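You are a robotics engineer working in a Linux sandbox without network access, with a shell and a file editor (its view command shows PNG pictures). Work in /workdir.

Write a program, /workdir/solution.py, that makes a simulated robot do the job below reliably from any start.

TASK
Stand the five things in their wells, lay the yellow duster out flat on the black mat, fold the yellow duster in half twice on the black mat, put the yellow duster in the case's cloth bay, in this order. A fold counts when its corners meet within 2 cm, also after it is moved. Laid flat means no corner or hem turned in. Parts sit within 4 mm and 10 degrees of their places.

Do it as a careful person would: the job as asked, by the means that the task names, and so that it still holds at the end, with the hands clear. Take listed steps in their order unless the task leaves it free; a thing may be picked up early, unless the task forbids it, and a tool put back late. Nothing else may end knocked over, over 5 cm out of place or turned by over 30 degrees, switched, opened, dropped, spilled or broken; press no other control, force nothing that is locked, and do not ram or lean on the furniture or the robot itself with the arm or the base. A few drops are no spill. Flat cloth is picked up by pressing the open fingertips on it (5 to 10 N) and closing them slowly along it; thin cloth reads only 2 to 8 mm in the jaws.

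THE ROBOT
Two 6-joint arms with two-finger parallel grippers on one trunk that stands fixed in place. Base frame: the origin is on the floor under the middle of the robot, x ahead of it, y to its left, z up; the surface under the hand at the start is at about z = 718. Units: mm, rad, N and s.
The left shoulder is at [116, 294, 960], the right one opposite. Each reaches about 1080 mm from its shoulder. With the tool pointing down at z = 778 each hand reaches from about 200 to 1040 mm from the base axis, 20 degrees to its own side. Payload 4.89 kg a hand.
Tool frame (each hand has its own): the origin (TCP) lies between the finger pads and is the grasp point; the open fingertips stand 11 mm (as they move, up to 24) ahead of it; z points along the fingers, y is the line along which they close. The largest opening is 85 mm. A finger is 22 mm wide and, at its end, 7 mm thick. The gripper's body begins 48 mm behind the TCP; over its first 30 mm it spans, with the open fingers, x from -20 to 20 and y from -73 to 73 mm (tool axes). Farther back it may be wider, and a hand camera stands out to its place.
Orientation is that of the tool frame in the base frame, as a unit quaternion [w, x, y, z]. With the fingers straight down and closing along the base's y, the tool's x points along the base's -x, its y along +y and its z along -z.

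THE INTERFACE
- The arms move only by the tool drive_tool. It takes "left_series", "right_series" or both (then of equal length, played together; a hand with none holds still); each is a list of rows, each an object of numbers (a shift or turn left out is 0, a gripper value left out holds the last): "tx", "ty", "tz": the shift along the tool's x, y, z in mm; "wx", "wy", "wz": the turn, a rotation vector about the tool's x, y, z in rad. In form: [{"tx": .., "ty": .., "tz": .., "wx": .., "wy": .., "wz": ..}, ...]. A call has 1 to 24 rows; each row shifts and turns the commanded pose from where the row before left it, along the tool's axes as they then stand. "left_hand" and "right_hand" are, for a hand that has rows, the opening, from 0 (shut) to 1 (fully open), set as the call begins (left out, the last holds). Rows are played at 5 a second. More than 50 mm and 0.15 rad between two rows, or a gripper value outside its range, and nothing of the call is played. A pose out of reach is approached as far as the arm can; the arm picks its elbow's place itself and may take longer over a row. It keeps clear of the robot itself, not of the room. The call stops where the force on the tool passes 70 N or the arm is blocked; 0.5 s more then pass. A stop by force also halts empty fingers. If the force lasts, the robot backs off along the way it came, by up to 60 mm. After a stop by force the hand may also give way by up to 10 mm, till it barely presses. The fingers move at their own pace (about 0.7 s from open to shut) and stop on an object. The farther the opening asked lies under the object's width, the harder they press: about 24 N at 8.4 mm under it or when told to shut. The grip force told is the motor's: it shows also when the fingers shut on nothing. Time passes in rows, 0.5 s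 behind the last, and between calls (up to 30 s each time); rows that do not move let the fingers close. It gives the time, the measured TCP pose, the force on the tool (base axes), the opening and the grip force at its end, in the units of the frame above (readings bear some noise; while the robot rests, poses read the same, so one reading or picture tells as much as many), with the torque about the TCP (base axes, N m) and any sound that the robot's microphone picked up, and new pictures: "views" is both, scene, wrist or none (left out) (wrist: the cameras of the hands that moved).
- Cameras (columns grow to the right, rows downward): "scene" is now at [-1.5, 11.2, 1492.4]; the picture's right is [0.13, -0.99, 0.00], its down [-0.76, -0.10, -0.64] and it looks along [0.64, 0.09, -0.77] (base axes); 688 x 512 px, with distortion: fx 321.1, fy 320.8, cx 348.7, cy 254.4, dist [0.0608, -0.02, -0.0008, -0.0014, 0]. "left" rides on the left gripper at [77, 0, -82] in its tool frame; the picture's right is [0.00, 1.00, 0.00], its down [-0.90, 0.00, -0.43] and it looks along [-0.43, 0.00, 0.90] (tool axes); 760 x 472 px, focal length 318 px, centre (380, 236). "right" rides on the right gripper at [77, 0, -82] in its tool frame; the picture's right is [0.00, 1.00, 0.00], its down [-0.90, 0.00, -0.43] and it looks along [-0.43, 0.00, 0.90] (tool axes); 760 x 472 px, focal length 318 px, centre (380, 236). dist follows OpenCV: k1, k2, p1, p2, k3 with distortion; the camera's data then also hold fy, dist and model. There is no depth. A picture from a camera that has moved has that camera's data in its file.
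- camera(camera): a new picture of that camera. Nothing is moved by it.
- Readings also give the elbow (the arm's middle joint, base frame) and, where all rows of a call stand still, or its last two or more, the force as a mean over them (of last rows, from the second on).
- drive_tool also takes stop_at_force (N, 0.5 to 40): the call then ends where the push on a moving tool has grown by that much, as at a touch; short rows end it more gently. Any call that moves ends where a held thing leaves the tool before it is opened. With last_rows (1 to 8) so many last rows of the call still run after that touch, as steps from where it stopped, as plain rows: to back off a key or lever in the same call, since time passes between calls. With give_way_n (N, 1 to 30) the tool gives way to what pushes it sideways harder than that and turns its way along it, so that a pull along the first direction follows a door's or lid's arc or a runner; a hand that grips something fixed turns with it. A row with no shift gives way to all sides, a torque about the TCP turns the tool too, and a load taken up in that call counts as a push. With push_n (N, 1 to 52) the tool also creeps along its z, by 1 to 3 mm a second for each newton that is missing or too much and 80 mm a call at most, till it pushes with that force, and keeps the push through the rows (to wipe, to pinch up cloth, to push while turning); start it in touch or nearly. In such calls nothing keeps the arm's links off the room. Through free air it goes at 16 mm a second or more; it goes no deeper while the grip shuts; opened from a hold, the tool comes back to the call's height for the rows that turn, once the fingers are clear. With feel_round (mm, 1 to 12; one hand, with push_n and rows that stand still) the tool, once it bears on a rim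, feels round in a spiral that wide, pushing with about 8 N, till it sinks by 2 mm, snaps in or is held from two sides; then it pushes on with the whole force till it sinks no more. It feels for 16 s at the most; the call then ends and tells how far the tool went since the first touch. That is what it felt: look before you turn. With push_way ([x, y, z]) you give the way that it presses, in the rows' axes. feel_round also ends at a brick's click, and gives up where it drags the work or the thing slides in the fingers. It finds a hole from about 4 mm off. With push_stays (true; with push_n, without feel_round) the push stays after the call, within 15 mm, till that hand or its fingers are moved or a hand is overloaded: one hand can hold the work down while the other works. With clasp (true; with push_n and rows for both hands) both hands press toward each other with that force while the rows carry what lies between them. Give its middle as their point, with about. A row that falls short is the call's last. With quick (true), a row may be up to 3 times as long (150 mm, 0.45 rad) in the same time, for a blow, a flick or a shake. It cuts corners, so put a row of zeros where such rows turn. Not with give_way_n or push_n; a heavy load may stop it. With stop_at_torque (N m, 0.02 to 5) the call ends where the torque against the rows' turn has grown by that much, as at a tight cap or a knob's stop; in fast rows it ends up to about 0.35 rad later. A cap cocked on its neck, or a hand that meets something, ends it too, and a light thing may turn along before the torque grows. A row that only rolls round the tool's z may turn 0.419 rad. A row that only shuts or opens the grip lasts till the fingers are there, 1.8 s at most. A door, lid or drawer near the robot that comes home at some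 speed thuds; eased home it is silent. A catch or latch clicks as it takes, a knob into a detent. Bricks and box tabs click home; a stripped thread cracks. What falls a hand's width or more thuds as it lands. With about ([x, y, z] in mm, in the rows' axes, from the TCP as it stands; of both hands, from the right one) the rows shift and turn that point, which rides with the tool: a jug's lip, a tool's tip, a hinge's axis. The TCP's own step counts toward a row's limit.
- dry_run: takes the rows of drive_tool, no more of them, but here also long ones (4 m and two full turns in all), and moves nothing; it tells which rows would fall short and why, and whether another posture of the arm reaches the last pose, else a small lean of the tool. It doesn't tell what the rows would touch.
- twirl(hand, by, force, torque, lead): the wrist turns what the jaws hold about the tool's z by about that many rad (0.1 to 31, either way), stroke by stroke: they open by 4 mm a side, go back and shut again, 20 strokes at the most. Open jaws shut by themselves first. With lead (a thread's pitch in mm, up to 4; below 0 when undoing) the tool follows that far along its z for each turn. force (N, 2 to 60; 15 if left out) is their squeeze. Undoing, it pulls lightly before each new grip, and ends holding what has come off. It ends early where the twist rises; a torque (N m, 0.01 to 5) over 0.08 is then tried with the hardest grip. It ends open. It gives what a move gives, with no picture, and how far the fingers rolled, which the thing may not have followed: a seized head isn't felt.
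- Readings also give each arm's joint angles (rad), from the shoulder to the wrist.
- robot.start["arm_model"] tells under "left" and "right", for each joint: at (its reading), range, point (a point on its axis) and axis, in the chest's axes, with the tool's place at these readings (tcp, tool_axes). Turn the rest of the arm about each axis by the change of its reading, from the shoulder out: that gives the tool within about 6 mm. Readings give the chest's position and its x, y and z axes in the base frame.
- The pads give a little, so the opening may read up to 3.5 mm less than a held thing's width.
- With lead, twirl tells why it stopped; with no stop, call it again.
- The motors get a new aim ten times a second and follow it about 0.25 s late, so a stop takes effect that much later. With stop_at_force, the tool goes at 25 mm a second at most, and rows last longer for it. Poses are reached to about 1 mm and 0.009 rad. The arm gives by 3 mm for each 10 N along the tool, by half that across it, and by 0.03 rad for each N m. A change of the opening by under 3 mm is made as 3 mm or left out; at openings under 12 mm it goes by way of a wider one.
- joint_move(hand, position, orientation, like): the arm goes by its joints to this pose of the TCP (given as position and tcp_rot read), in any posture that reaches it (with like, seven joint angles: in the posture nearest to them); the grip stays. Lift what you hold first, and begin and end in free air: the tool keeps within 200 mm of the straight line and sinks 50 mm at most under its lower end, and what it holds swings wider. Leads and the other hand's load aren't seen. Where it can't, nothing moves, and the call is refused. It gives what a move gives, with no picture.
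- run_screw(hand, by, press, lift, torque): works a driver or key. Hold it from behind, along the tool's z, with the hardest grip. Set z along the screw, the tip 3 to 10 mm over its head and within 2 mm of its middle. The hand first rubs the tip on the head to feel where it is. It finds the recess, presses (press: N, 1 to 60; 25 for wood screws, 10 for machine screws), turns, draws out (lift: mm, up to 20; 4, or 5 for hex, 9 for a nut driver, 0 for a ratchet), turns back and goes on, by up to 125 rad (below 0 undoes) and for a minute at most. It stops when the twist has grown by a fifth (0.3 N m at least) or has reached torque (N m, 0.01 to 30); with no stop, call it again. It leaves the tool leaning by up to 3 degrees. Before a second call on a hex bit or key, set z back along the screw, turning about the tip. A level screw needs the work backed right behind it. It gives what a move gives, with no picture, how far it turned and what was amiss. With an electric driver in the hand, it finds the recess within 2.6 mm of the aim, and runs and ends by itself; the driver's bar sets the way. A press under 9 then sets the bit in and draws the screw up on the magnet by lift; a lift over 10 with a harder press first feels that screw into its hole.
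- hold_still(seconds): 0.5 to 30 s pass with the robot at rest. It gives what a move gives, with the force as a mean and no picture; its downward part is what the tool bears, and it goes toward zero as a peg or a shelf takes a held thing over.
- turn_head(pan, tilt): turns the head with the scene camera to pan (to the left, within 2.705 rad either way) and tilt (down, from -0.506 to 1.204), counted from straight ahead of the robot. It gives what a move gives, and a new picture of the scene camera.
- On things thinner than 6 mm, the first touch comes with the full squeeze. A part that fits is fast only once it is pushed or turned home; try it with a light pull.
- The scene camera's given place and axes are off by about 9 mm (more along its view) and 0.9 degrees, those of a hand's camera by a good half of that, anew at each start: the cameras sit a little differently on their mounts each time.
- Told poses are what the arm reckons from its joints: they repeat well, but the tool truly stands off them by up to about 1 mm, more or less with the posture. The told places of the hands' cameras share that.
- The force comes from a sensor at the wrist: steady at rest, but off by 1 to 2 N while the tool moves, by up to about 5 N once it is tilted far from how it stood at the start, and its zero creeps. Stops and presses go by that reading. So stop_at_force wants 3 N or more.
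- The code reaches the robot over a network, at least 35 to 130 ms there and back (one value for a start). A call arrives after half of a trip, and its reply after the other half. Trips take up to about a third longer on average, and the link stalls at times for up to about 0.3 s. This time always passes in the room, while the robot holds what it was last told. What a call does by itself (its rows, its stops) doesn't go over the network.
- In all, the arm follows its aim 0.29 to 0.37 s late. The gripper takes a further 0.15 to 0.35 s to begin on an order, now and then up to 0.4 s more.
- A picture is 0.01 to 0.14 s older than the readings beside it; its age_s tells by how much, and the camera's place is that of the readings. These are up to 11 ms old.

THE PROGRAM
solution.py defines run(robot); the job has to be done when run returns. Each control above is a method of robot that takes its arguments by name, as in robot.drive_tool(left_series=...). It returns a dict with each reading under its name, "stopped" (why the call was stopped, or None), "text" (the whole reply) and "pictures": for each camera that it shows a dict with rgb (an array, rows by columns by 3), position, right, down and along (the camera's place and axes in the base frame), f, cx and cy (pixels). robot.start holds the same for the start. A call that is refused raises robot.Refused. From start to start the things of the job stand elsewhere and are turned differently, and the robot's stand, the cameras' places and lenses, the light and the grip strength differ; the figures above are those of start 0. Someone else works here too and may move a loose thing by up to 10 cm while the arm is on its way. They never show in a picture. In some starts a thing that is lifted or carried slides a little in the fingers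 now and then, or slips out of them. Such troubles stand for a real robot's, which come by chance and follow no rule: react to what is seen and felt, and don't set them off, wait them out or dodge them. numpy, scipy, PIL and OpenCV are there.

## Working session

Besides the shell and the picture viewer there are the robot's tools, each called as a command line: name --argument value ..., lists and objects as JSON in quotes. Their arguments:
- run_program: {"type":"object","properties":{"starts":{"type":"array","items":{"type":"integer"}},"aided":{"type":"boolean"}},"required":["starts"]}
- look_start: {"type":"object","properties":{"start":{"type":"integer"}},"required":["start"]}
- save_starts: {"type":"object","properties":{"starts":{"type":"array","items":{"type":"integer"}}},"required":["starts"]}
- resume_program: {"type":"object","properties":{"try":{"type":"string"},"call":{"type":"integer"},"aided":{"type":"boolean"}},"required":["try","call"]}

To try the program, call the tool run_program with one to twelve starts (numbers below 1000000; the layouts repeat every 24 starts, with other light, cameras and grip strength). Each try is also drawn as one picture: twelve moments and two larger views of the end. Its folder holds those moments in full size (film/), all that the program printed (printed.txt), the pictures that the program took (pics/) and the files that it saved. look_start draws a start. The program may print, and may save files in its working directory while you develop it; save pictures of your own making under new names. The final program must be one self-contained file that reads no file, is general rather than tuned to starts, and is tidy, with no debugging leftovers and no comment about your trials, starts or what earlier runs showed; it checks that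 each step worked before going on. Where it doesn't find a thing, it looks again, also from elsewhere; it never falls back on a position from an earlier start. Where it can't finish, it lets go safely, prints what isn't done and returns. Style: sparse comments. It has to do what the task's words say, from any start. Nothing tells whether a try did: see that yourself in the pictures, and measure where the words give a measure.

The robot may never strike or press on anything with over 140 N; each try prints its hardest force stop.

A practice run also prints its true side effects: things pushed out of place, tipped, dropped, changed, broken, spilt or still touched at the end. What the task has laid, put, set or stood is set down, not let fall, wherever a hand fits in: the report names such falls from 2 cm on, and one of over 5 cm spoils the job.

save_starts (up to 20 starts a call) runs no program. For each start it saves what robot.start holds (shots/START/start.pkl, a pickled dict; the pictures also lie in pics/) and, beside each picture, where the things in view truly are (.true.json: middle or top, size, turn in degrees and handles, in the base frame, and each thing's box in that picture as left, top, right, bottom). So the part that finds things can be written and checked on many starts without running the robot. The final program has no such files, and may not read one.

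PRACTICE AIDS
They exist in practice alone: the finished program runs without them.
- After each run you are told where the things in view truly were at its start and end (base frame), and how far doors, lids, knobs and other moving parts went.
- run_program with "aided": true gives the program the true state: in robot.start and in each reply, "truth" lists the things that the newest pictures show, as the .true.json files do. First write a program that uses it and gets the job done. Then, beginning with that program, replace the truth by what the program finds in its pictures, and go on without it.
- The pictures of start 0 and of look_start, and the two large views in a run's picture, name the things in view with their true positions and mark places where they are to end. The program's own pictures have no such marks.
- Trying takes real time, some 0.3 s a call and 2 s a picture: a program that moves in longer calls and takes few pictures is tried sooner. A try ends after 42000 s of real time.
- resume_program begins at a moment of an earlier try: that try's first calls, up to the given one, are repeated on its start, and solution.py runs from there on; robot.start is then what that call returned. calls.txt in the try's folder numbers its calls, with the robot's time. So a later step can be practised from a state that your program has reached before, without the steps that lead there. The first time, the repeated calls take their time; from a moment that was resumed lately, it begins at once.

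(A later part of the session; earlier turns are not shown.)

View /workdir/dev/m1.png

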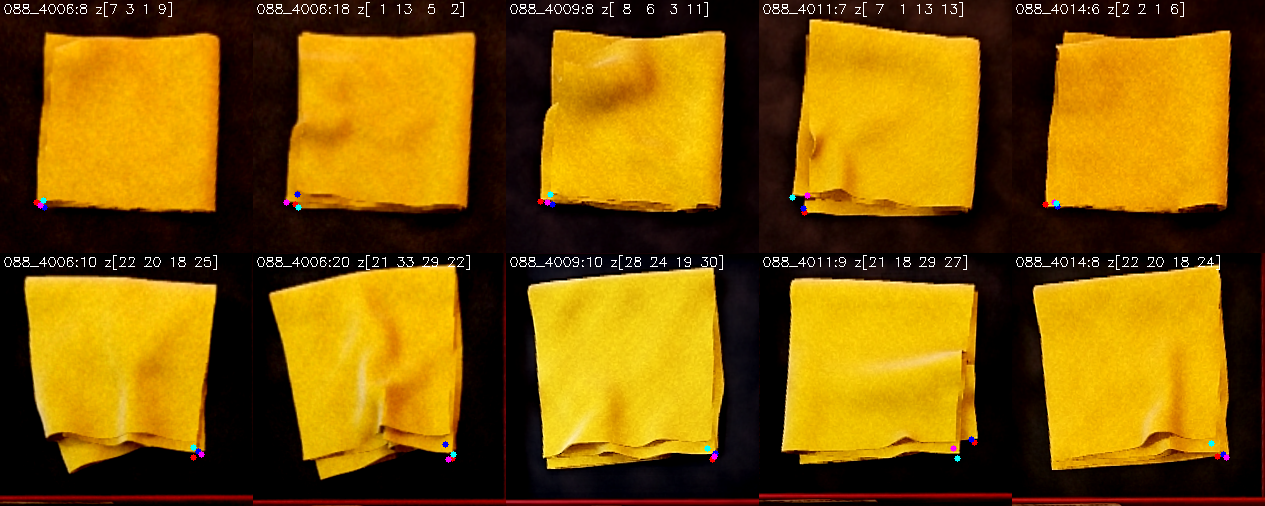

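```bash
cd /workdir; ls runs | tail -3; grep -v "well \[" runs/088_start4012/trace.txt | cut -d' ' -f1,3- | tr -d ' ' | cut -c1-130 | sed -n '12,48p'
```

```text
088_start4012
088_start4013
088_start4014
44foundtuner0.82[60,-214,36]tilt1err[-0.6,-0.2,1.5]0.0
44foundtin0.63[-26,-208,34]tilt1err[-0.7,-0.3,1.7]0.0
44foundslide0.73[-83,-252,31]tilt0err[-0.8,0.8,1.2]0.0
52pickedtinlean25open7851.5held[9.0,-0.8,22.1][-23.3,0.4]
55in_hand[9.1,-0.1,22.4][-23.9,0.0]err[0.6,-0.3,1.9]0
57STOProw11(lefthand):theforceonthetoolchangedbyasmuc[1.3,1.5,-22.5][0.4,0.1,1.2][0.9,-0.8,-0.1]
57loweredTrue[-1.0,0.4,1.7][0.40.11.2]
65pickedcleanerlean36open6436.5held[10.7,-0.1,20.1][-33.8,0.1]
68in_hand[10.8,0.1,20.7][-33.9,-0.0]err[-1.0,-0.0,0.6]1
70loweredTrue[-0.5,0.1,0.3][-0.8-0.14.3]
78pickedoillean24open5528.8held[6.9,0.0,21.8][-23.1,0.2]
79STOProw7(lefthand):theheldthingleftthetool;thecomman[117.3,-86.8,35.8][0.2,0.6,-0.1][0.9,-0.9,-0.2]
80TROUBLEinin_handtheoilslippedfromthefingers
92foundcleaner0.7[-218,64,66]tilt0err[-0.8,-0.9,0.6]18.5
92foundoil0.74[-137,-49,58]tilt92err[-1.0,-0.1,2.1]0.0
92foundtuner0.82[61,-214,36]tilt1err[-0.3,0.2,1.0]0.0
92foundtin0.54[-216,-13,44]tilt0err[0.4,-1.1,0.1]18.5
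92foundslide0.73[-83,-252,31]tilt0err[-0.6,0.9,1.4]0.0
98foundoil0.77[-137,-49,58]tilt91err[-0.8,-0.5,1.9]0.0
106pickedslidelean24open5024.0held[9.9,0.6,27.1][-23.4,-0.2]
109in_hand[9.5,-0.0,27.9][-23.4,-0.1]err[0.2,0.2,0.6]0
111loweredTrue[0.2,-0.1,0.8][-1.70.44.5]
125foundcleaner0.69[-218,63,66]tilt0err[-0.9,-1.1,0.6]18.5
125foundoil0.73[-137,-49,58]tilt91err[-1.0,-0.1,1.9]0.0
125foundtuner0.82[61,-214,36]tilt1err[-0.3,-0.0,1.2]0.0
125foundtin0.54[-216,-14,44]tilt0err[0.4,-1.3,0.1]18.5
125foundslide0.75[-130,-208,43]tilt0err[-0.6,0.2,0.9]0.0
131foundoil0.76[-137,-49,57]tilt92err[-0.9,0.1,1.2]0.0
139pickedslidelean24open5024.0held[10.1,-0.1,27.5][-23.4,0.3]
142in_hand[10.0,0.1,28.4][-23.5,0.1]err[-0.8,0.2,0.6]0
144loweredTrue[-0.1,0.3,0.2][-0.70.54.1]
158foundcleaner0.7[-218,64,66]tilt0err[-0.8,-0.8,0.6]18.5
158foundoil0.74[-137,-49,59]tilt90err[-0.8,-0.3,2.7]0.0
158foundtuner0.82[60,-214,37]tilt0err[-0.5,-0.2,1.8]0.0
158foundtin0.53[-216,-13,44]tilt0err[0.5,-1.0,0.1]18.5
158foundslide0.75[-130,-207,43]tilt0err[-0.4,-0.2,1.3]0.0
164foundoil0.77[-137,-49,57]tilt91err[-0.9,-0.4,1.6]0.0
```

```bash
cd /workdir && wc -l src/*.py | tr '\n' ' '; grep -n "    def \|^def \|^class " src/g_pack.py src/f_job.py | cut -d: -f2- | sed 's/    def //' | tr '\n' ' '
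```

```text
   199 src/a_base.py    115 src/b_view.py    253 src/c_space.py    309 src/d_things.py    150 src/e_cloth.py    156 src/f_job.py    376 src/g_pack.py    364 src/h_fold.py     29 src/i_run.py     10 src/x_all.py     18 src/x_c1.py      7 src/x_c2.py     10 src/x_c3.py     47 src/x_common.py     14 src/x_e.py      7 src/x_e2.py     30 src/x_exp1.py     28 src/x_exp2.py     14 src/x_exp3.py     21 src/x_exp4.py     24 src/x_exp5.py     25 src/x_exp6.py     16 src/x_exp7.py     17 src/x_exp8.py     19 src/x_f2.py      4 src/x_go.py     66 src/x_h.py     20 src/x_p1.py     33 src/x_p2.py     33 src/x_p3.py     28 src/x_p4.py     14 src/x_p5.py      9 src/x_p6.py      5 src/x_pack.py     24 src/x_rel.py     72 src/x_trace.py   2566 total 10:def grips_from_above(name): 21:def grips_from_beside(name): 29:class Packer(Worker): 31:seat(self, name, case=None): 36:seated(self, name): 39:evidence(self, views, name, thing=None): 46:find_case(self, views): 48:    likeness(fit): 64:find_things(self, views=None): 79:search(self, name): 91:find(self, views, name, hunch=None): 101:access(self, thing, grip, openings, obstacles, picking): 128:plan(self, name, goal): 142:as_expected(self, view, near): 151:pick(self, name, pose, opening, width): 176:lift(self, held): 193:in_hand(self, held, width): 216:put(self, held, width, pose, goal): 240:well_in(self, view, held): 253:lower(self, pose, depth): 266:aligned(held, rot, goal): 275:free_spots(self, thing, lying): 289:refuge(self, held, width): 298:open_wells(self, filled, case=None): 305:slide_case(self, shift): 326:draw_case_in(self, filled): 335:bring(self, goals): 345:pack_next(self, shifted): 361:pack(self, views): 9:class Worker(Body): 12:__init__(self, robot): 18:look(self, camera): 24:obstacles(self, things=None, case=None):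 29:clearance(self, points, grow=0.0): 38:balls(self, hand, p, rot, q, local): 41:ways(self, hand, start, goal): 58:travel(self, hand, p, rot, grip=None, load=None, **options): 66:    gap(pose): 86:vantage(self, hand, target, distance, yaw, lean=0.0): 98:look_from(self, hand, target, distance, yaw, lean=0.0): 107:rest(self, hand): 109:    room(pose): 116:park(self, hand): 119:find_bench(self): 134:survey(self): 
```

```bash
cd /workdir && sed -n '5,28p;101,141p;266,376p' src/g_pack.py; grep -A2 "^WELLS" src/c_space.py
```

```text
WELL_VIEWS = [((-170, 0, 60), 270, 2.9), ((-170, 0, 60), 270, 1.7)]
# How far above a thing's foot the fingers end.
GRIP_LEVEL = {"tin": 21.5, "cleaner": 42, "oil": 31, "slide": 33, "tuner": 24}


def grips_from_above(name):
    """Ways to hold a thing to stand it up: the tool's pose in the thing's frame, the width held, and a cost."""
    size = SIZES[name]
    leans = np.radians([0, -12, 12, -24, 24, -36, 36, -47, -57, -66, -78, -90])
    for lean, inset, side in itertools.product(leans, (17, 11, 6), range(1 if name in PROFILES else 2)):
        rot, width = facing(side * np.pi / 2, lean), size[1 - side]
        height = GRIP_LEVEL[name] + inset * np.cos(lean) + 9 * abs(np.sin(lean)) - size[2] / 2
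        if lean or inset == 17:
            yield (UP * height - rot[:, 2] * (tip_reach(width) - inset), rot), width, lean ** 2 + (17 - inset) / 15


def grips_from_beside(name):
    size = SIZES[name]
    leans, sides = np.radians([0, -15, 15, -30, 30]), range(0, 4, 4 if name in PROFILES else 1)
    for lean, way, height, side in itertools.product(leans, (-1, 1), (-5, -15, 8), sides):
        rot, width = facing(side * np.pi / 2, way * np.pi / 2 + lean), size[1 - side % 2]
        yield (UP * height - rot[:, 2] * (tip_reach(width) - 8), rot), width, lean ** 2 + abs(height + 5) / 15


    def access(self, thing, grip, openings, obstacles, picking):
        """The best turn about a thing's own axis to reach it with a grip: (cost, tool pose, opening), or None."""
        chain, options = self.chain[self.hand], []
        axes = thing.axes
        if thing.round:
            axes = tool_axes(axes[:, 2], np.cross(UP, axes[:, 2]) if abs(axes[2, 2]) < 0.99 else self.bench.axes[:, 1])
        for angle in np.linspace(0, 2 * np.pi, 36 if thing.round else 2, endpoint=False):
            p, rot = compose((thing.middle, axes @ turn(UP * angle)), grip)
            back = unit(UP - rot[:, 2]) * 65 if picking else UP * 40
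            joints = [chain.solve(p + back * k, rot, margin=0.03) for k in (0, 0.5, 1)]
            if any(q is None for q in joints) or np.abs(joints[0] - joints[2]).max() > 1:
                continue
            q = joints[0]
            strain = (2 * ramp(-q[2], -0.6, 0) ** 2 + 0.05 * abs(q[5]) + 0.5 * ramp(abs(q[5]), 2.85, 3.05)
                      + ramp(abs(np.cos(q[4])), 0.5, 1) + (1 + rot[2, 2]))
            for narrower, opening in enumerate(openings):
                local = hand_balls(opening)
                balls = np.vstack([self.balls(self.hand, p + back * k, rot, q, local)
                                   for k, q in zip((0, 0.5, 1), joints)] + [placed(hand_balls(openings[-1] - 8), p, rot)])
                balls[:, 3] += np.minimum(balls[:, 3] - 3.7, 20) * 0.3
                gap = obstacles.gap(balls)
                if gap > 0.5:
                    options.append((strain + 3 / (gap + 1.5) + 0.15 * narrower, (p, rot), opening))
                if gap > 12:
                    break
        return min(options, key=lambda option: option[0], default=None)

    def plan(self, name, goal):
        """The best way to bring a thing to a goal: (cost, pick pose, opening, place pose, width), or None."""
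        thing, plans = self.things[name], []
        obstacles = self.obstacles([other for other in self.things.values() if other is not thing])
        for start in [thing] + (thing.twins() if name == "slide" and thing.axes[2, 2] < 0.5 else []):
            for grip, width, cost in grips_from_above(name) if goal.axes[2, 2] > 0.5 else grips_from_beside(name):
                if plans and cost > min(plan[0] for plan in plans):
                    continue
                place = self.access(goal, grip, [width + 10], obstacles, False)
                pick = place and self.access(start, grip, [width + 26, width + 16, width + 8], obstacles, True)
                if pick:
                    plans.append((cost + place[0] + pick[0], pick[1], pick[2], place[1], width))
        return min(plans, key=lambda plan: plan[0], default=None)

    def aligned(held, rot, goal):
        """The tool pose, with axes near rot, that brings a held thing to the goal."""
        axes = rot @ held.axes
        if held.round:
            axes = tool_axes(goal.axes[:, 2], axes[:, 1])
        else:
            axes = goal.axes @ turn(UP * np.pi * (axes[:, 0] @ goal.axes[:, 0] < 0))
        return compose((goal.middle, axes), inverse((held.middle, held.axes)))

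    def free_spots(self, thing, lying):
        """Poses on the board, clear of the rest, that stand a thing up or lay it with its top toward the arm."""
        others = np.array([other.middle for other in self.things.values() if other.name != thing.name] + [0 * UP])
        places = self.bench.to_room([(x, -208 if thing.axes[2, 2] > 0.95 else -185, BOARD_TOP)
                                     for x in range(-130, 81, 35)])
        places = places[~inside(self.case.to_local(places), CASE, 45)]
        for place in sorted(places, key=lambda p: -length(others - p).min())[:4]:
            axes = self.bench.axes
            if lying and abs(thing.axes[2, 2]) < 0.7:
                axes = turn(UP * (bearing(self.chain[self.hand].base - place) - bearing(thing.axes[:, 2]))) @ thing.axes
                axes = tool_axes(at_height(axes[:, 2], 0), axes[:, 1])
            if length(others - place).min() > 70:
                yield Thing(thing.name, place - UP * Thing(thing.name, 0 * UP, axes).skin(around=36)[:, 2].min(), axes)

    def refuge(self, held, width):
        """A free spot for a held thing, and the tool's pose there."""
        grip, now = inverse((held.middle, held.axes)), held.moved(*self.pose(self.hand))
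        for goal in itertools.chain(self.free_spots(now, False), self.free_spots(now, True)):
            place = self.access(goal, grip, [width + 10], self.obstacles(), False)
            if place:
                return goal, place[1]
        raise Trouble(f"there is no place to set the {held.name} down")

    def open_wells(self, filled, case=None):
        """The wells that a hand can get at while these are filled."""
        obstacles = self.obstacles([self.seat(name, case) for name in filled], case)
        return {name for name in WELLS if name not in filled and any(
            self.access(self.seat(name, case), grip, [width + 10], obstacles, False)
            for grip, width, _ in grips_from_above(name))}

    def slide_case(self, shift):
        """Slides the case along the board by its front wall. Returns whether there was room for that."""
        hand, moved = self.hand, Frame(self.case.origin + shift, self.case.yaw)
        if any(inside(moved.to_local(thing.skin()), CASE, 4).any() for thing in self.things.values() if not thing.sunk):
            return False
        things = Obstacles([thing.solid() for thing in self.things.values()])
        for x, roll in itertools.product((-45, -10, 25, 60), (np.pi, 0)):
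            p, rot = self.case.to_room([x, -112, 50]), facing(self.case.yaw + roll)
            states = [(q, rot, self.chain[hand].solve(q, rot)) for q in p + [0 * UP, UP * 70, shift, shift + UP * 70]]
            if all(state[2] is not None and things.gap(self.balls(hand, *state, hand_balls(26))) > 3 for state in states):
                self.travel(hand, p + UP * 70, rot, grip=26)
                if not self.move(hand, p, rot, stop_at_force=8):
                    self.jaws({hand: 0}, rows=4)
                    self.move(hand, p + shift, rot, stop_at_force=30)
                    self.case = Frame(self.case.origin + at_height(self.pose(hand)[0] - p, 0), self.case.yaw)
                    self.things.update({name: self.seat(name) for name in filter(self.seated, SIZES)})
                    self.jaws({hand: 26}, rows=4)
                self.move(hand, self.pose(hand)[0] + UP * 70, step=25)
                return True
        return False

    def draw_case_in(self, filled):
        """Brings the case nearer if an empty well is out of reach. Returns whether it did."""
        way = self.case.axes @ [0.25, -1, 0]
        for distance in range(0, 66, 5):
            if len(self.open_wells(filled, Frame(self.case.origin + way * distance, self.case.yaw))) + len(filled) == 5:
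                self.home = self.case.origin if self.home is None and distance else self.home
                return distance > 0 and self.slide_case(way * (distance + 6))
        return False

    def bring(self, goals):
        """Takes a thing to the first of these goals that can be reached. Returns that goal, if any."""
        for goal in goals:
            plan = self.plan(goal.name, goal)
            if plan:
                _, pick, opening, place, width = plan
                self.put(self.pick(goal.name, pick, opening, width), width, place, goal)
                return goal
        return None

    def pack_next(self, shifted):
        """Stands a thing in its well unless that bars another, or else makes room. Returns whether it seated one."""
        done = list(filter(self.seated, WELLS))
        waiting = [name for name in GRIP_LEVEL if name in self.things and name not in done]
        reachable = self.open_wells(done)
        goal = self.bring(self.seat(name) for name in waiting if self.open_wells(done + [name]) == reachable - {name})
        if goal or self.draw_case_in(done):
            return bool(goal) and self.seated(goal.name)
        spots = (spot for times, lying, name in itertools.product(range(3), (False, True), waiting)
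                 if shifted[name] == times for spot in self.free_spots(self.things[name], lying))
        goal = self.bring(spots) or self.bring(map(self.seat, waiting))
        if not goal:
            raise Trouble("what is left can't be reached" if waiting else "what is left is not to be seen")
        shifted[goal.name] += not goal.sunk
        return self.seated(goal.name)

    def pack(self, views):
        shifted = collections.Counter()
        for _ in range(14):
            self.find_things(views)
            views = None
            try:
                if all(map(self.seated, SIZES)):
                    home, self.home = self.home, None
                    if home is None or not self.slide_case(home - self.case.origin):
                        return
                while not all(map(self.seated, SIZES)) and self.pack_next(shifted):
                    pass
            except Trouble as trouble:
                print(f"Looking again: {trouble}.")
        if not all(map(self.seated, SIZES)):
            raise Trouble("not in its well: " + ", ".join(name for name in SIZES if not self.seated(name)))
WELLS = {"tin": (-215.4, -12.3, 52.8), "tuner": (-184.3, -78.1, 43.1, 25.1), "slide": (-144.6, -12.1, 24.9),
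         "oil": (-147.8, 64.9, 29.7), "cleaner": (-217.8, 64.7, 38.8)}
```

```bash
cd /workdir && ls && wc -l src/*.py && cat dev/b.sh
```

```text
__pycache__
dev
pics
runs
shots
solution.py
src
start0
   199 src/a_base.py
   115 src/b_view.py
   253 src/c_space.py
   309 src/d_things.py
   150 src/e_cloth.py
   156 src/f_job.py
   376 src/g_pack.py
   364 src/h_fold.py
    29 src/i_run.py
    10 src/x_all.py
    18 src/x_c1.py
     7 src/x_c2.py
    10 src/x_c3.py
    47 src/x_common.py
    14 src/x_e.py
     7 src/x_e2.py
    30 src/x_exp1.py
    28 src/x_exp2.py
    14 src/x_exp3.py
    21 src/x_exp4.py
    24 src/x_exp5.py
    25 src/x_exp6.py
    16 src/x_exp7.py
    17 src/x_exp8.py
    19 src/x_f2.py
     4 src/x_go.py
    66 src/x_h.py
    20 src/x_p1.py
    33 src/x_p2.py
    33 src/x_p3.py
    28 src/x_p4.py
    14 src/x_p5.py
     9 src/x_p6.py
     5 src/x_pack.py
    24 src/x_rel.py
    72 src/x_trace.py
  2566 total
#!/bin/bash
cd /workdir; cat src/[a-w]_*.py > solution.py; [ $# -gt 0 ] && cat src/x_trace.py >> solution.py; for x in "$@"; do cat src/x_$x.py >> solution.py; done; python -m py_compile solution.py
```

```bash
cd /workdir && cat src/g_pack.py
```

```text
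# ---------------------------------------------------------------- standing the things in their wells

WELL_VIEWS = [((-170, 0, 60), 270, 2.9), ((-170, 0, 60), 270, 1.7)]
# How far above a thing's foot the fingers end.
GRIP_LEVEL = {"tin": 21.5, "cleaner": 42, "oil": 31, "slide": 33, "tuner": 24}


def grips_from_above(name):
    """Ways to hold a thing to stand it up: the tool's pose in the thing's frame, the width held, and a cost."""
    size = SIZES[name]
    leans = np.radians([0, -12, 12, -24, 24, -36, 36, -47, -57, -66, -78, -90])
    for lean, inset, side in itertools.product(leans, (17, 11, 6), range(1 if name in PROFILES else 2)):
        rot, width = facing(side * np.pi / 2, lean), size[1 - side]
        height = GRIP_LEVEL[name] + inset * np.cos(lean) + 9 * abs(np.sin(lean)) - size[2] / 2
        if lean or inset == 17:
            yield (UP * height - rot[:, 2] * (tip_reach(width) - inset), rot), width, lean ** 2 + (17 - inset) / 15


def grips_from_beside(name):
    size = SIZES[name]
    leans, sides = np.radians([0, -15, 15, -30, 30]), range(0, 4, 4 if name in PROFILES else 1)
    for lean, way, height, side in itertools.product(leans, (-1, 1), (-5, -15, 8), sides):
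        rot, width = facing(side * np.pi / 2, way * np.pi / 2 + lean), size[1 - side % 2]
        yield (UP * height - rot[:, 2] * (tip_reach(width) - 8), rot), width, lean ** 2 + abs(height + 5) / 15


class Packer(Worker):

    def seat(self, name, case=None):
        case = case or self.case
        middle = case.to_room([*WELLS[name][:2], WELL_FLOOR + SIZES[name][2] / 2])
        return Thing(name, middle, case.axes, FOAM_TOP - WELL_FLOOR)

    def seated(self, name):
        return name in self.things and self.things[name].sunk > 0

    def evidence(self, views, name, thing=None):
        others = [other for other in self.things.values() if other.name != name]
        return [Evidence(view, name, self.white, self.bench,
                         [other for other in others
                          if not thing or length(other.middle - view.place) < length(thing.middle - view.place)])
                for view in views]

    def find_case(self, views):
        """Looks for the case, which is loose, where it was and then, if its rim fits badly, farther off."""
        def likeness(fit):
            case, share = fit
            return share + 0.3 * (fit is fits[0]) + sum(
                max(fitness(self.evidence(views, name), self.seat(name, case))[0],
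                    fit_case(case, sights, [name], (3,), with_rim=False)[1]) for name in WELLS)

        sights = [(view, view.clear) for view in views]
        fits = [fit_case(self.case, sights, [], (9, 4, 2))]
        if fits[0][1] < 0.7:
            guesses = [match_sketch(view, self.case, RIM[:2], (195, 120), FOAM_TOP, 130,
                                    np.radians(np.arange(-36, 37, 3)), 4)[1] for view in views[:2]]
            fits += [fit_case(guess, sights, [], (9, 4, 2)) for guess in guesses]
            fits = [max(fits, key=likeness)]
        if fits[0][1] > 0.35:
            self.case = fits[0][0]

    def find_things(self, views=None):
        """Finds all five, with a closer look at those that are unclear or don't stand upright."""
        places = WELL_VIEWS if all(map(self.seated, SIZES)) else OVERVIEWS + WELL_VIEWS[:1]
        views = views or [view for place in places for view in self.look_from(self.hand, *place)]
        self.find_case(views)
        scores, self.things = {}, {name: self.seat(name) for name in SIZES if self.seated(name)}
        for name in SIZES:
            scores[name], self.things[name] = self.find(views, name)
            if scores[name] < 0.38:
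                del self.things[name]
        for name in SIZES:
            thing = self.things.get(name)
            if not (thing and (thing.sunk or scores[name] > 0.57 and thing.axes[2, 2] > 0.85)):
                self.search(name)

    def search(self, name):
        """Looks closely where a thing seems to be, and then all over the bench."""
        hunch, best = self.things.pop(name, None), 0.42
        spots = [(-280, -190, 30), (120, -190, 30), (-80, -40, 30), (-330, 30, 0), (-150, 170, 0), (100, 150, 0), MAT]
        for count, spot in enumerate([self.bench.to_local(hunch.middle)] + spots if hunch else spots):
            views = [view for yaw in (-0.9, 0.9) for view in self.look_from(self.hand, spot, 260, np.pi / 2 + yaw, 0.15)]
            score, thing = self.find(views, name, hunch) if views else (0, None)
            if score > best:
                best, self.things[name] = score, thing
            if best > (0.48 if hunch and count == 0 else 0.55):
                return

    def find(self, views, name, hunch=None):
        """Looks for a thing in its well first, then anywhere. Gives how well it fits, and the thing."""
        seat = self.seat(name)
        evidence = self.evidence(views, name, seat)
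        score = fitness(evidence, snap(evidence, seat, (3, 2, 1), (0.8, 0.8, 0.1, 0.003, 0.003, 0.003)))[0]
        if score > 0.47:
            return score, seat
        free = find_thing(self.evidence(views, name), name, self.bench, self.clearance, hunch)
        return free if free[0] > score and length(free[1].middle - seat.middle) > 8 else (max(score, free[0]), seat)

    def access(self, thing, grip, openings, obstacles, picking):
        """The best turn about a thing's own axis to reach it with a grip: (cost, tool pose, opening), or None."""
        chain, options = self.chain[self.hand], []
        axes = thing.axes
        if thing.round:
            axes = tool_axes(axes[:, 2], np.cross(UP, axes[:, 2]) if abs(axes[2, 2]) < 0.99 else self.bench.axes[:, 1])
        for angle in np.linspace(0, 2 * np.pi, 36 if thing.round else 2, endpoint=False):
            p, rot = compose((thing.middle, axes @ turn(UP * angle)), grip)
            back = unit(UP - rot[:, 2]) * 65 if picking else UP * 40
            joints = [chain.solve(p + back * k, rot, margin=0.03) for k in (0, 0.5, 1)]
            if any(q is None for q in joints) or np.abs(joints[0] - joints[2]).max() > 1:
                continue
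            q = joints[0]
            strain = (2 * ramp(-q[2], -0.6, 0) ** 2 + 0.05 * abs(q[5]) + 0.5 * ramp(abs(q[5]), 2.85, 3.05)
                      + ramp(abs(np.cos(q[4])), 0.5, 1) + (1 + rot[2, 2]))
            for narrower, opening in enumerate(openings):
                local = hand_balls(opening)
                balls = np.vstack([self.balls(self.hand, p + back * k, rot, q, local)
                                   for k, q in zip((0, 0.5, 1), joints)] + [placed(hand_balls(openings[-1] - 8), p, rot)])
                balls[:, 3] += np.minimum(balls[:, 3] - 3.7, 20) * 0.3
                gap = obstacles.gap(balls)
                if gap > 0.5:
                    options.append((strain + 3 / (gap + 1.5) + 0.15 * narrower, (p, rot), opening))
                if gap > 12:
                    break
        return min(options, key=lambda option: option[0], default=None)

    def plan(self, name, goal):
        """The best way to bring a thing to a goal: (cost, pick pose, opening, place pose, width), or None."""
        thing, plans = self.things[name], []
        obstacles = self.obstacles([other for other in self.things.values() if other is not thing])
        for start in [thing] + (thing.twins() if name == "slide" and thing.axes[2, 2] < 0.5 else []):
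            for grip, width, cost in grips_from_above(name) if goal.axes[2, 2] > 0.5 else grips_from_beside(name):
                if plans and cost > min(plan[0] for plan in plans):
                    continue
                place = self.access(goal, grip, [width + 10], obstacles, False)
                pick = place and self.access(start, grip, [width + 26, width + 16, width + 8], obstacles, True)
                if pick:
                    plans.append((cost + place[0] + pick[0], pick[1], pick[2], place[1], width))
        return min(plans, key=lambda plan: plan[0], default=None)

    def as_expected(self, view, near):
        """Whether the things about a place, as far as a picture shows them well, are still where they were."""
        for name, thing in self.things.items():
            evidence = self.evidence([view], name, thing)
            if not thing.sunk and length(thing.middle - near) < 200 and evidence[0].scores(thing)[1] > 0.7:
                if fitness(evidence, snap(evidence, thing, (3, 2, 1), (1, 1, 1, 0.03, 0.03, 0.03))) < 0.25:
                    return False
        return True

    def pick(self, name, pose, opening, width):
        """Takes a thing up. Returns it as it lies in the tool's frame."""
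        hand, thing = self.hand, self.things[name]
        p, rot = pose
        back = unit(UP - rot[:, 2])
        self.travel(hand, p + back * 65, rot, grip=opening)
        view = self.look(hand)
        if not self.as_expected(view, thing.middle):
            raise Trouble("something has been moved")
        seen = snap(self.evidence([view], name, thing), thing, (3, 2, 1), (0.5, 0.5, 0.05, 0.002, 0.002, 0.02))
        p, rot = compose((seen.middle, seen.axes), compose(inverse((thing.middle, thing.axes)), pose))
        if self.move(hand, p, rot, stop_at_force=8):
            self.move(hand, p + back * 65, rot)
            raise Trouble(f"the fingers met something at the {name}")
        self.jaws({hand: width + 3}, rows=2)
        self.jaws({hand: width - 12}, rows=3)
        if abs(self.width(hand) - width + 1) > 4:
            self.jaws({hand: opening}, rows=3)
            self.move(hand, p + back * 65, rot)
            raise Trouble(f"the {name} was missed")
        del self.things[name]
        held = seen.moved(*inverse(self.pose(hand)))
        self.lift(held)
        return held

    def lift(self, held):
        """Lifts a thing clear; one near the table's edge is first stood upright and brought in low over the board."""
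        hand, (p, rot) = self.hand, self.pose(self.hand)
        thing = held.moved(p, rot)
        overhang = -180 - self.bench.to_local(thing.middle)[1]
        if overhang > 15:
            self.move(hand, p + UP * (BOARD_TOP + 6 - self.bench.to_local(thing.skin())[:, 2].min()), rot, step=10)
            righting = turn(np.cross(thing.axes[:, 2], UP) * (thing.axes[2, 2] > 0.8))
            for share in (1, 0.7, 0.4):
                goal = Thing(held.name, thing.middle + self.bench.axes[:, 1] * overhang * share, righting @ thing.axes)
                rise = BOARD_TOP + 7 - self.bench.to_local(goal.skin())[:, 2].min()
                with contextlib.suppress(Trouble):
                    self.travel(hand, *compose((goal.middle + UP * rise, goal.axes), inverse((held.middle, held.axes))),
                                load=held.balls() + [0, 0, 0, 2], step=12, swing=0.08)
                    break
        self.move(hand, self.pose(hand)[0] + UP * 19, step=10)

    def in_hand(self, held, width):
        """Looks how a thing now lies in the fingers."""
        if self.width(self.hand) < width - 5:
            raise Trouble(f"the {held.name} slipped from the fingers")
        view = self.look(self.hand)
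        evidence = [Evidence(view, held.name, self.white, self.bench)]
        p, rot = view.tool
        ticks = np.arange(-12, 12.1, 1.5)
        shifts = np.array([(x, 0, z) for x in ticks for z in ticks])
        squared = tool_axes(held.axes[:, 2] * [1, 0, 1], np.array([0, 1.0, 0]))
        if not held.round:
            squared = max((squared @ turn(UP * k * np.pi / 2) for k in range(4)), key=lambda a: np.sum(a * held.axes))
        held = Thing(held.name, held.middle * [1, 0, 1], squared)
        tries = []
        for angle in np.radians([0, -4, 4, -8, 8, -13, 13, -19, 19, -26, 26]):
            thing = held.moved(p, rot @ turn([0, angle, 0]))
            scores = fitness(evidence, thing, shifts @ rot.T)
            tries.append((scores.max(), thing.moved(rot @ shifts[scores.argmax()], np.eye(3))))
        guesses = [held.moved(p, rot)] + [thing for _, thing in sorted(tries, key=lambda pair: -pair[0])[:3]]
        fits = [snap(evidence, guess, (3, 2, 1, 0.7), (0.5, 0.1, 0.5, 0.002, 0.01, 0.002), rot) for guess in guesses]
        scores = [fitness(evidence, thing)[0] + 0.05 * (thing is fits[0]) for thing in fits]
        return fits[int(np.argmax(scores))].moved(*inverse(view.tool)), view

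    def put(self, held, width, pose, goal):
        """Carries a thing to its goal and sets it down there, or else on a free spot."""
        hand, name = self.hand, held.name
        for attempt in range(8):
            try:
                if attempt == 5:
                    goal, pose = self.refuge(held, width)
                self.travel(hand, pose[0] + UP * (goal.sunk + 24), pose[1], load=held.balls(), step=35)
            except Trouble:
                continue
            self.jaws({hand: width - 12})
            held, view = self.in_hand(held, width)
            goal = self.well_in(view, held) if goal.sunk else goal
            before, pose = pose, self.aligned(held, pose[1], goal)
            if length(pose[0] - before[0]) < 6 and self.lower(pose, goal.sunk):
                break
        else:
            self.move(hand, at_height(self.pose(hand)[0], self.bench.origin[2] + 30), stop_at_force=6)
            goal = held.moved(*self.pose(hand))
        self.jaws({hand: width + 9}, rows=4)
        self.things[name] = goal
        p, rot = self.pose(hand)
        self.move(hand, p + unit(UP * 1.5 - rot[:, 2]) * 60, step=25)

    def well_in(self, view, held):
        """The seat for a held thing, as the picture from above its well shows it."""
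        usable = view.clear.copy()
        for thing in [*self.things.values(), held.moved(*view.tool)]:
            usable &= ~ndimage.binary_dilation(view.shadow(thing.skin(around=24)), iterations=2)
        empty = [name for name in WELLS if not self.seated(name)]
        case, share = fit_case(self.case, [(view, usable)], empty, (7, 3.5, 2))
        if share > 0.4:
            self.case = fit_case(case, [(view, usable)], [held.name], (2.5, 1.5), with_rim=False)[0]
        else:
            self.find_case([view])
        return self.seat(held.name)

    def lower(self, pose, depth):
        """Lowers what is held to a pose, feeling for the hole if it meets the rim. Returns whether it got there."""
        hand, (p, rot) = self.hand, pose
        self.move(hand, p + UP * (depth + 5), rot, step=10)
        self.move(hand, p - UP * 3, rot, step=2.5, stop_at_force=7)
        if depth and self.pose(hand)[0][2] > p[2] + 4:
            self.drive(**{hand + "_series": [STILL]}, push_n=8, feel_round=4, push_way=(-rot[2]).tolist())
        if self.pose(hand)[0][2] < p[2] + (4 if depth else 8):
            return True
        self.move(hand, self.pose(hand)[0] + UP * 25, step=10)
        return False

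    @staticmethod
    def aligned(held, rot, goal):
        """The tool pose, with axes near rot, that brings a held thing to the goal."""
        axes = rot @ held.axes
        if held.round:
            axes = tool_axes(goal.axes[:, 2], axes[:, 1])
        else:
            axes = goal.axes @ turn(UP * np.pi * (axes[:, 0] @ goal.axes[:, 0] < 0))
        return compose((goal.middle, axes), inverse((held.middle, held.axes)))

    def free_spots(self, thing, lying):
        """Poses on the board, clear of the rest, that stand a thing up or lay it with its top toward the arm."""
        others = np.array([other.middle for other in self.things.values() if other.name != thing.name] + [0 * UP])
        places = self.bench.to_room([(x, -208 if thing.axes[2, 2] > 0.95 else -185, BOARD_TOP)
                                     for x in range(-130, 81, 35)])
        places = places[~inside(self.case.to_local(places), CASE, 45)]
        for place in sorted(places, key=lambda p: -length(others - p).min())[:4]:
            axes = self.bench.axes
            if lying and abs(thing.axes[2, 2]) < 0.7:
                axes = turn(UP * (bearing(self.chain[self.hand].base - place) - bearing(thing.axes[:, 2]))) @ thing.axes
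                axes = tool_axes(at_height(axes[:, 2], 0), axes[:, 1])
            if length(others - place).min() > 70:
                yield Thing(thing.name, place - UP * Thing(thing.name, 0 * UP, axes).skin(around=36)[:, 2].min(), axes)

    def refuge(self, held, width):
        """A free spot for a held thing, and the tool's pose there."""
        grip, now = inverse((held.middle, held.axes)), held.moved(*self.pose(self.hand))
        for goal in itertools.chain(self.free_spots(now, False), self.free_spots(now, True)):
            place = self.access(goal, grip, [width + 10], self.obstacles(), False)
            if place:
                return goal, place[1]
        raise Trouble(f"there is no place to set the {held.name} down")

    def open_wells(self, filled, case=None):
        """The wells that a hand can get at while these are filled."""
        obstacles = self.obstacles([self.seat(name, case) for name in filled], case)
        return {name for name in WELLS if name not in filled and any(
            self.access(self.seat(name, case), grip, [width + 10], obstacles, False)
            for grip, width, _ in grips_from_above(name))}

    def slide_case(self, shift):
        """Slides the case along the board by its front wall. Returns whether there was room for that."""
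        hand, moved = self.hand, Frame(self.case.origin + shift, self.case.yaw)
        if any(inside(moved.to_local(thing.skin()), CASE, 4).any() for thing in self.things.values() if not thing.sunk):
            return False
        things = Obstacles([thing.solid() for thing in self.things.values()])
        for x, roll in itertools.product((-45, -10, 25, 60), (np.pi, 0)):
            p, rot = self.case.to_room([x, -112, 50]), facing(self.case.yaw + roll)
            states = [(q, rot, self.chain[hand].solve(q, rot)) for q in p + [0 * UP, UP * 70, shift, shift + UP * 70]]
            if all(state[2] is not None and things.gap(self.balls(hand, *state, hand_balls(26))) > 3 for state in states):
                self.travel(hand, p + UP * 70, rot, grip=26)
                if not self.move(hand, p, rot, stop_at_force=8):
                    self.jaws({hand: 0}, rows=4)
                    self.move(hand, p + shift, rot, stop_at_force=30)
                    self.case = Frame(self.case.origin + at_height(self.pose(hand)[0] - p, 0), self.case.yaw)
                    self.things.update({name: self.seat(name) for name in filter(self.seated, SIZES)})
                    self.jaws({hand: 26}, rows=4)
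                self.move(hand, self.pose(hand)[0] + UP * 70, step=25)
                return True
        return False

    def draw_case_in(self, filled):
        """Brings the case nearer if an empty well is out of reach. Returns whether it did."""
        way = self.case.axes @ [0.25, -1, 0]
        for distance in range(0, 66, 5):
            if len(self.open_wells(filled, Frame(self.case.origin + way * distance, self.case.yaw))) + len(filled) == 5:
                self.home = self.case.origin if self.home is None and distance else self.home
                return distance > 0 and self.slide_case(way * (distance + 6))
        return False

    def bring(self, goals):
        """Takes a thing to the first of these goals that can be reached. Returns that goal, if any."""
        for goal in goals:
            plan = self.plan(goal.name, goal)
            if plan:
                _, pick, opening, place, width = plan
                self.put(self.pick(goal.name, pick, opening, width), width, place, goal)
                return goal
        return None

    def pack_next(self, shifted):
        """Stands a thing in its well unless that bars another, or else makes room. Returns whether it seated one."""
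        done = list(filter(self.seated, WELLS))
        waiting = [name for name in GRIP_LEVEL if name in self.things and name not in done]
        reachable = self.open_wells(done)
        goal = self.bring(self.seat(name) for name in waiting if self.open_wells(done + [name]) == reachable - {name})
        if goal or self.draw_case_in(done):
            return bool(goal) and self.seated(goal.name)
        spots = (spot for times, lying, name in itertools.product(range(3), (False, True), waiting)
                 if shifted[name] == times for spot in self.free_spots(self.things[name], lying))
        goal = self.bring(spots) or self.bring(map(self.seat, waiting))
        if not goal:
            raise Trouble("what is left can't be reached" if waiting else "what is left is not to be seen")
        shifted[goal.name] += not goal.sunk
        return self.seated(goal.name)

    def pack(self, views):
        shifted = collections.Counter()
        for _ in range(14):
            self.find_things(views)
            views = None
            try:
                if all(map(self.seated, SIZES)):
                    home, self.home = self.home, None
                    if home is None or not self.slide_case(home - self.case.origin):
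                        return
                while not all(map(self.seated, SIZES)) and self.pack_next(shifted):
                    pass
            except Trouble as trouble:
                print(f"Looking again: {trouble}.")
        if not all(map(self.seated, SIZES)):
            raise Trouble("not in its well: " + ", ".join(name for name in SIZES if not self.seated(name)))
```

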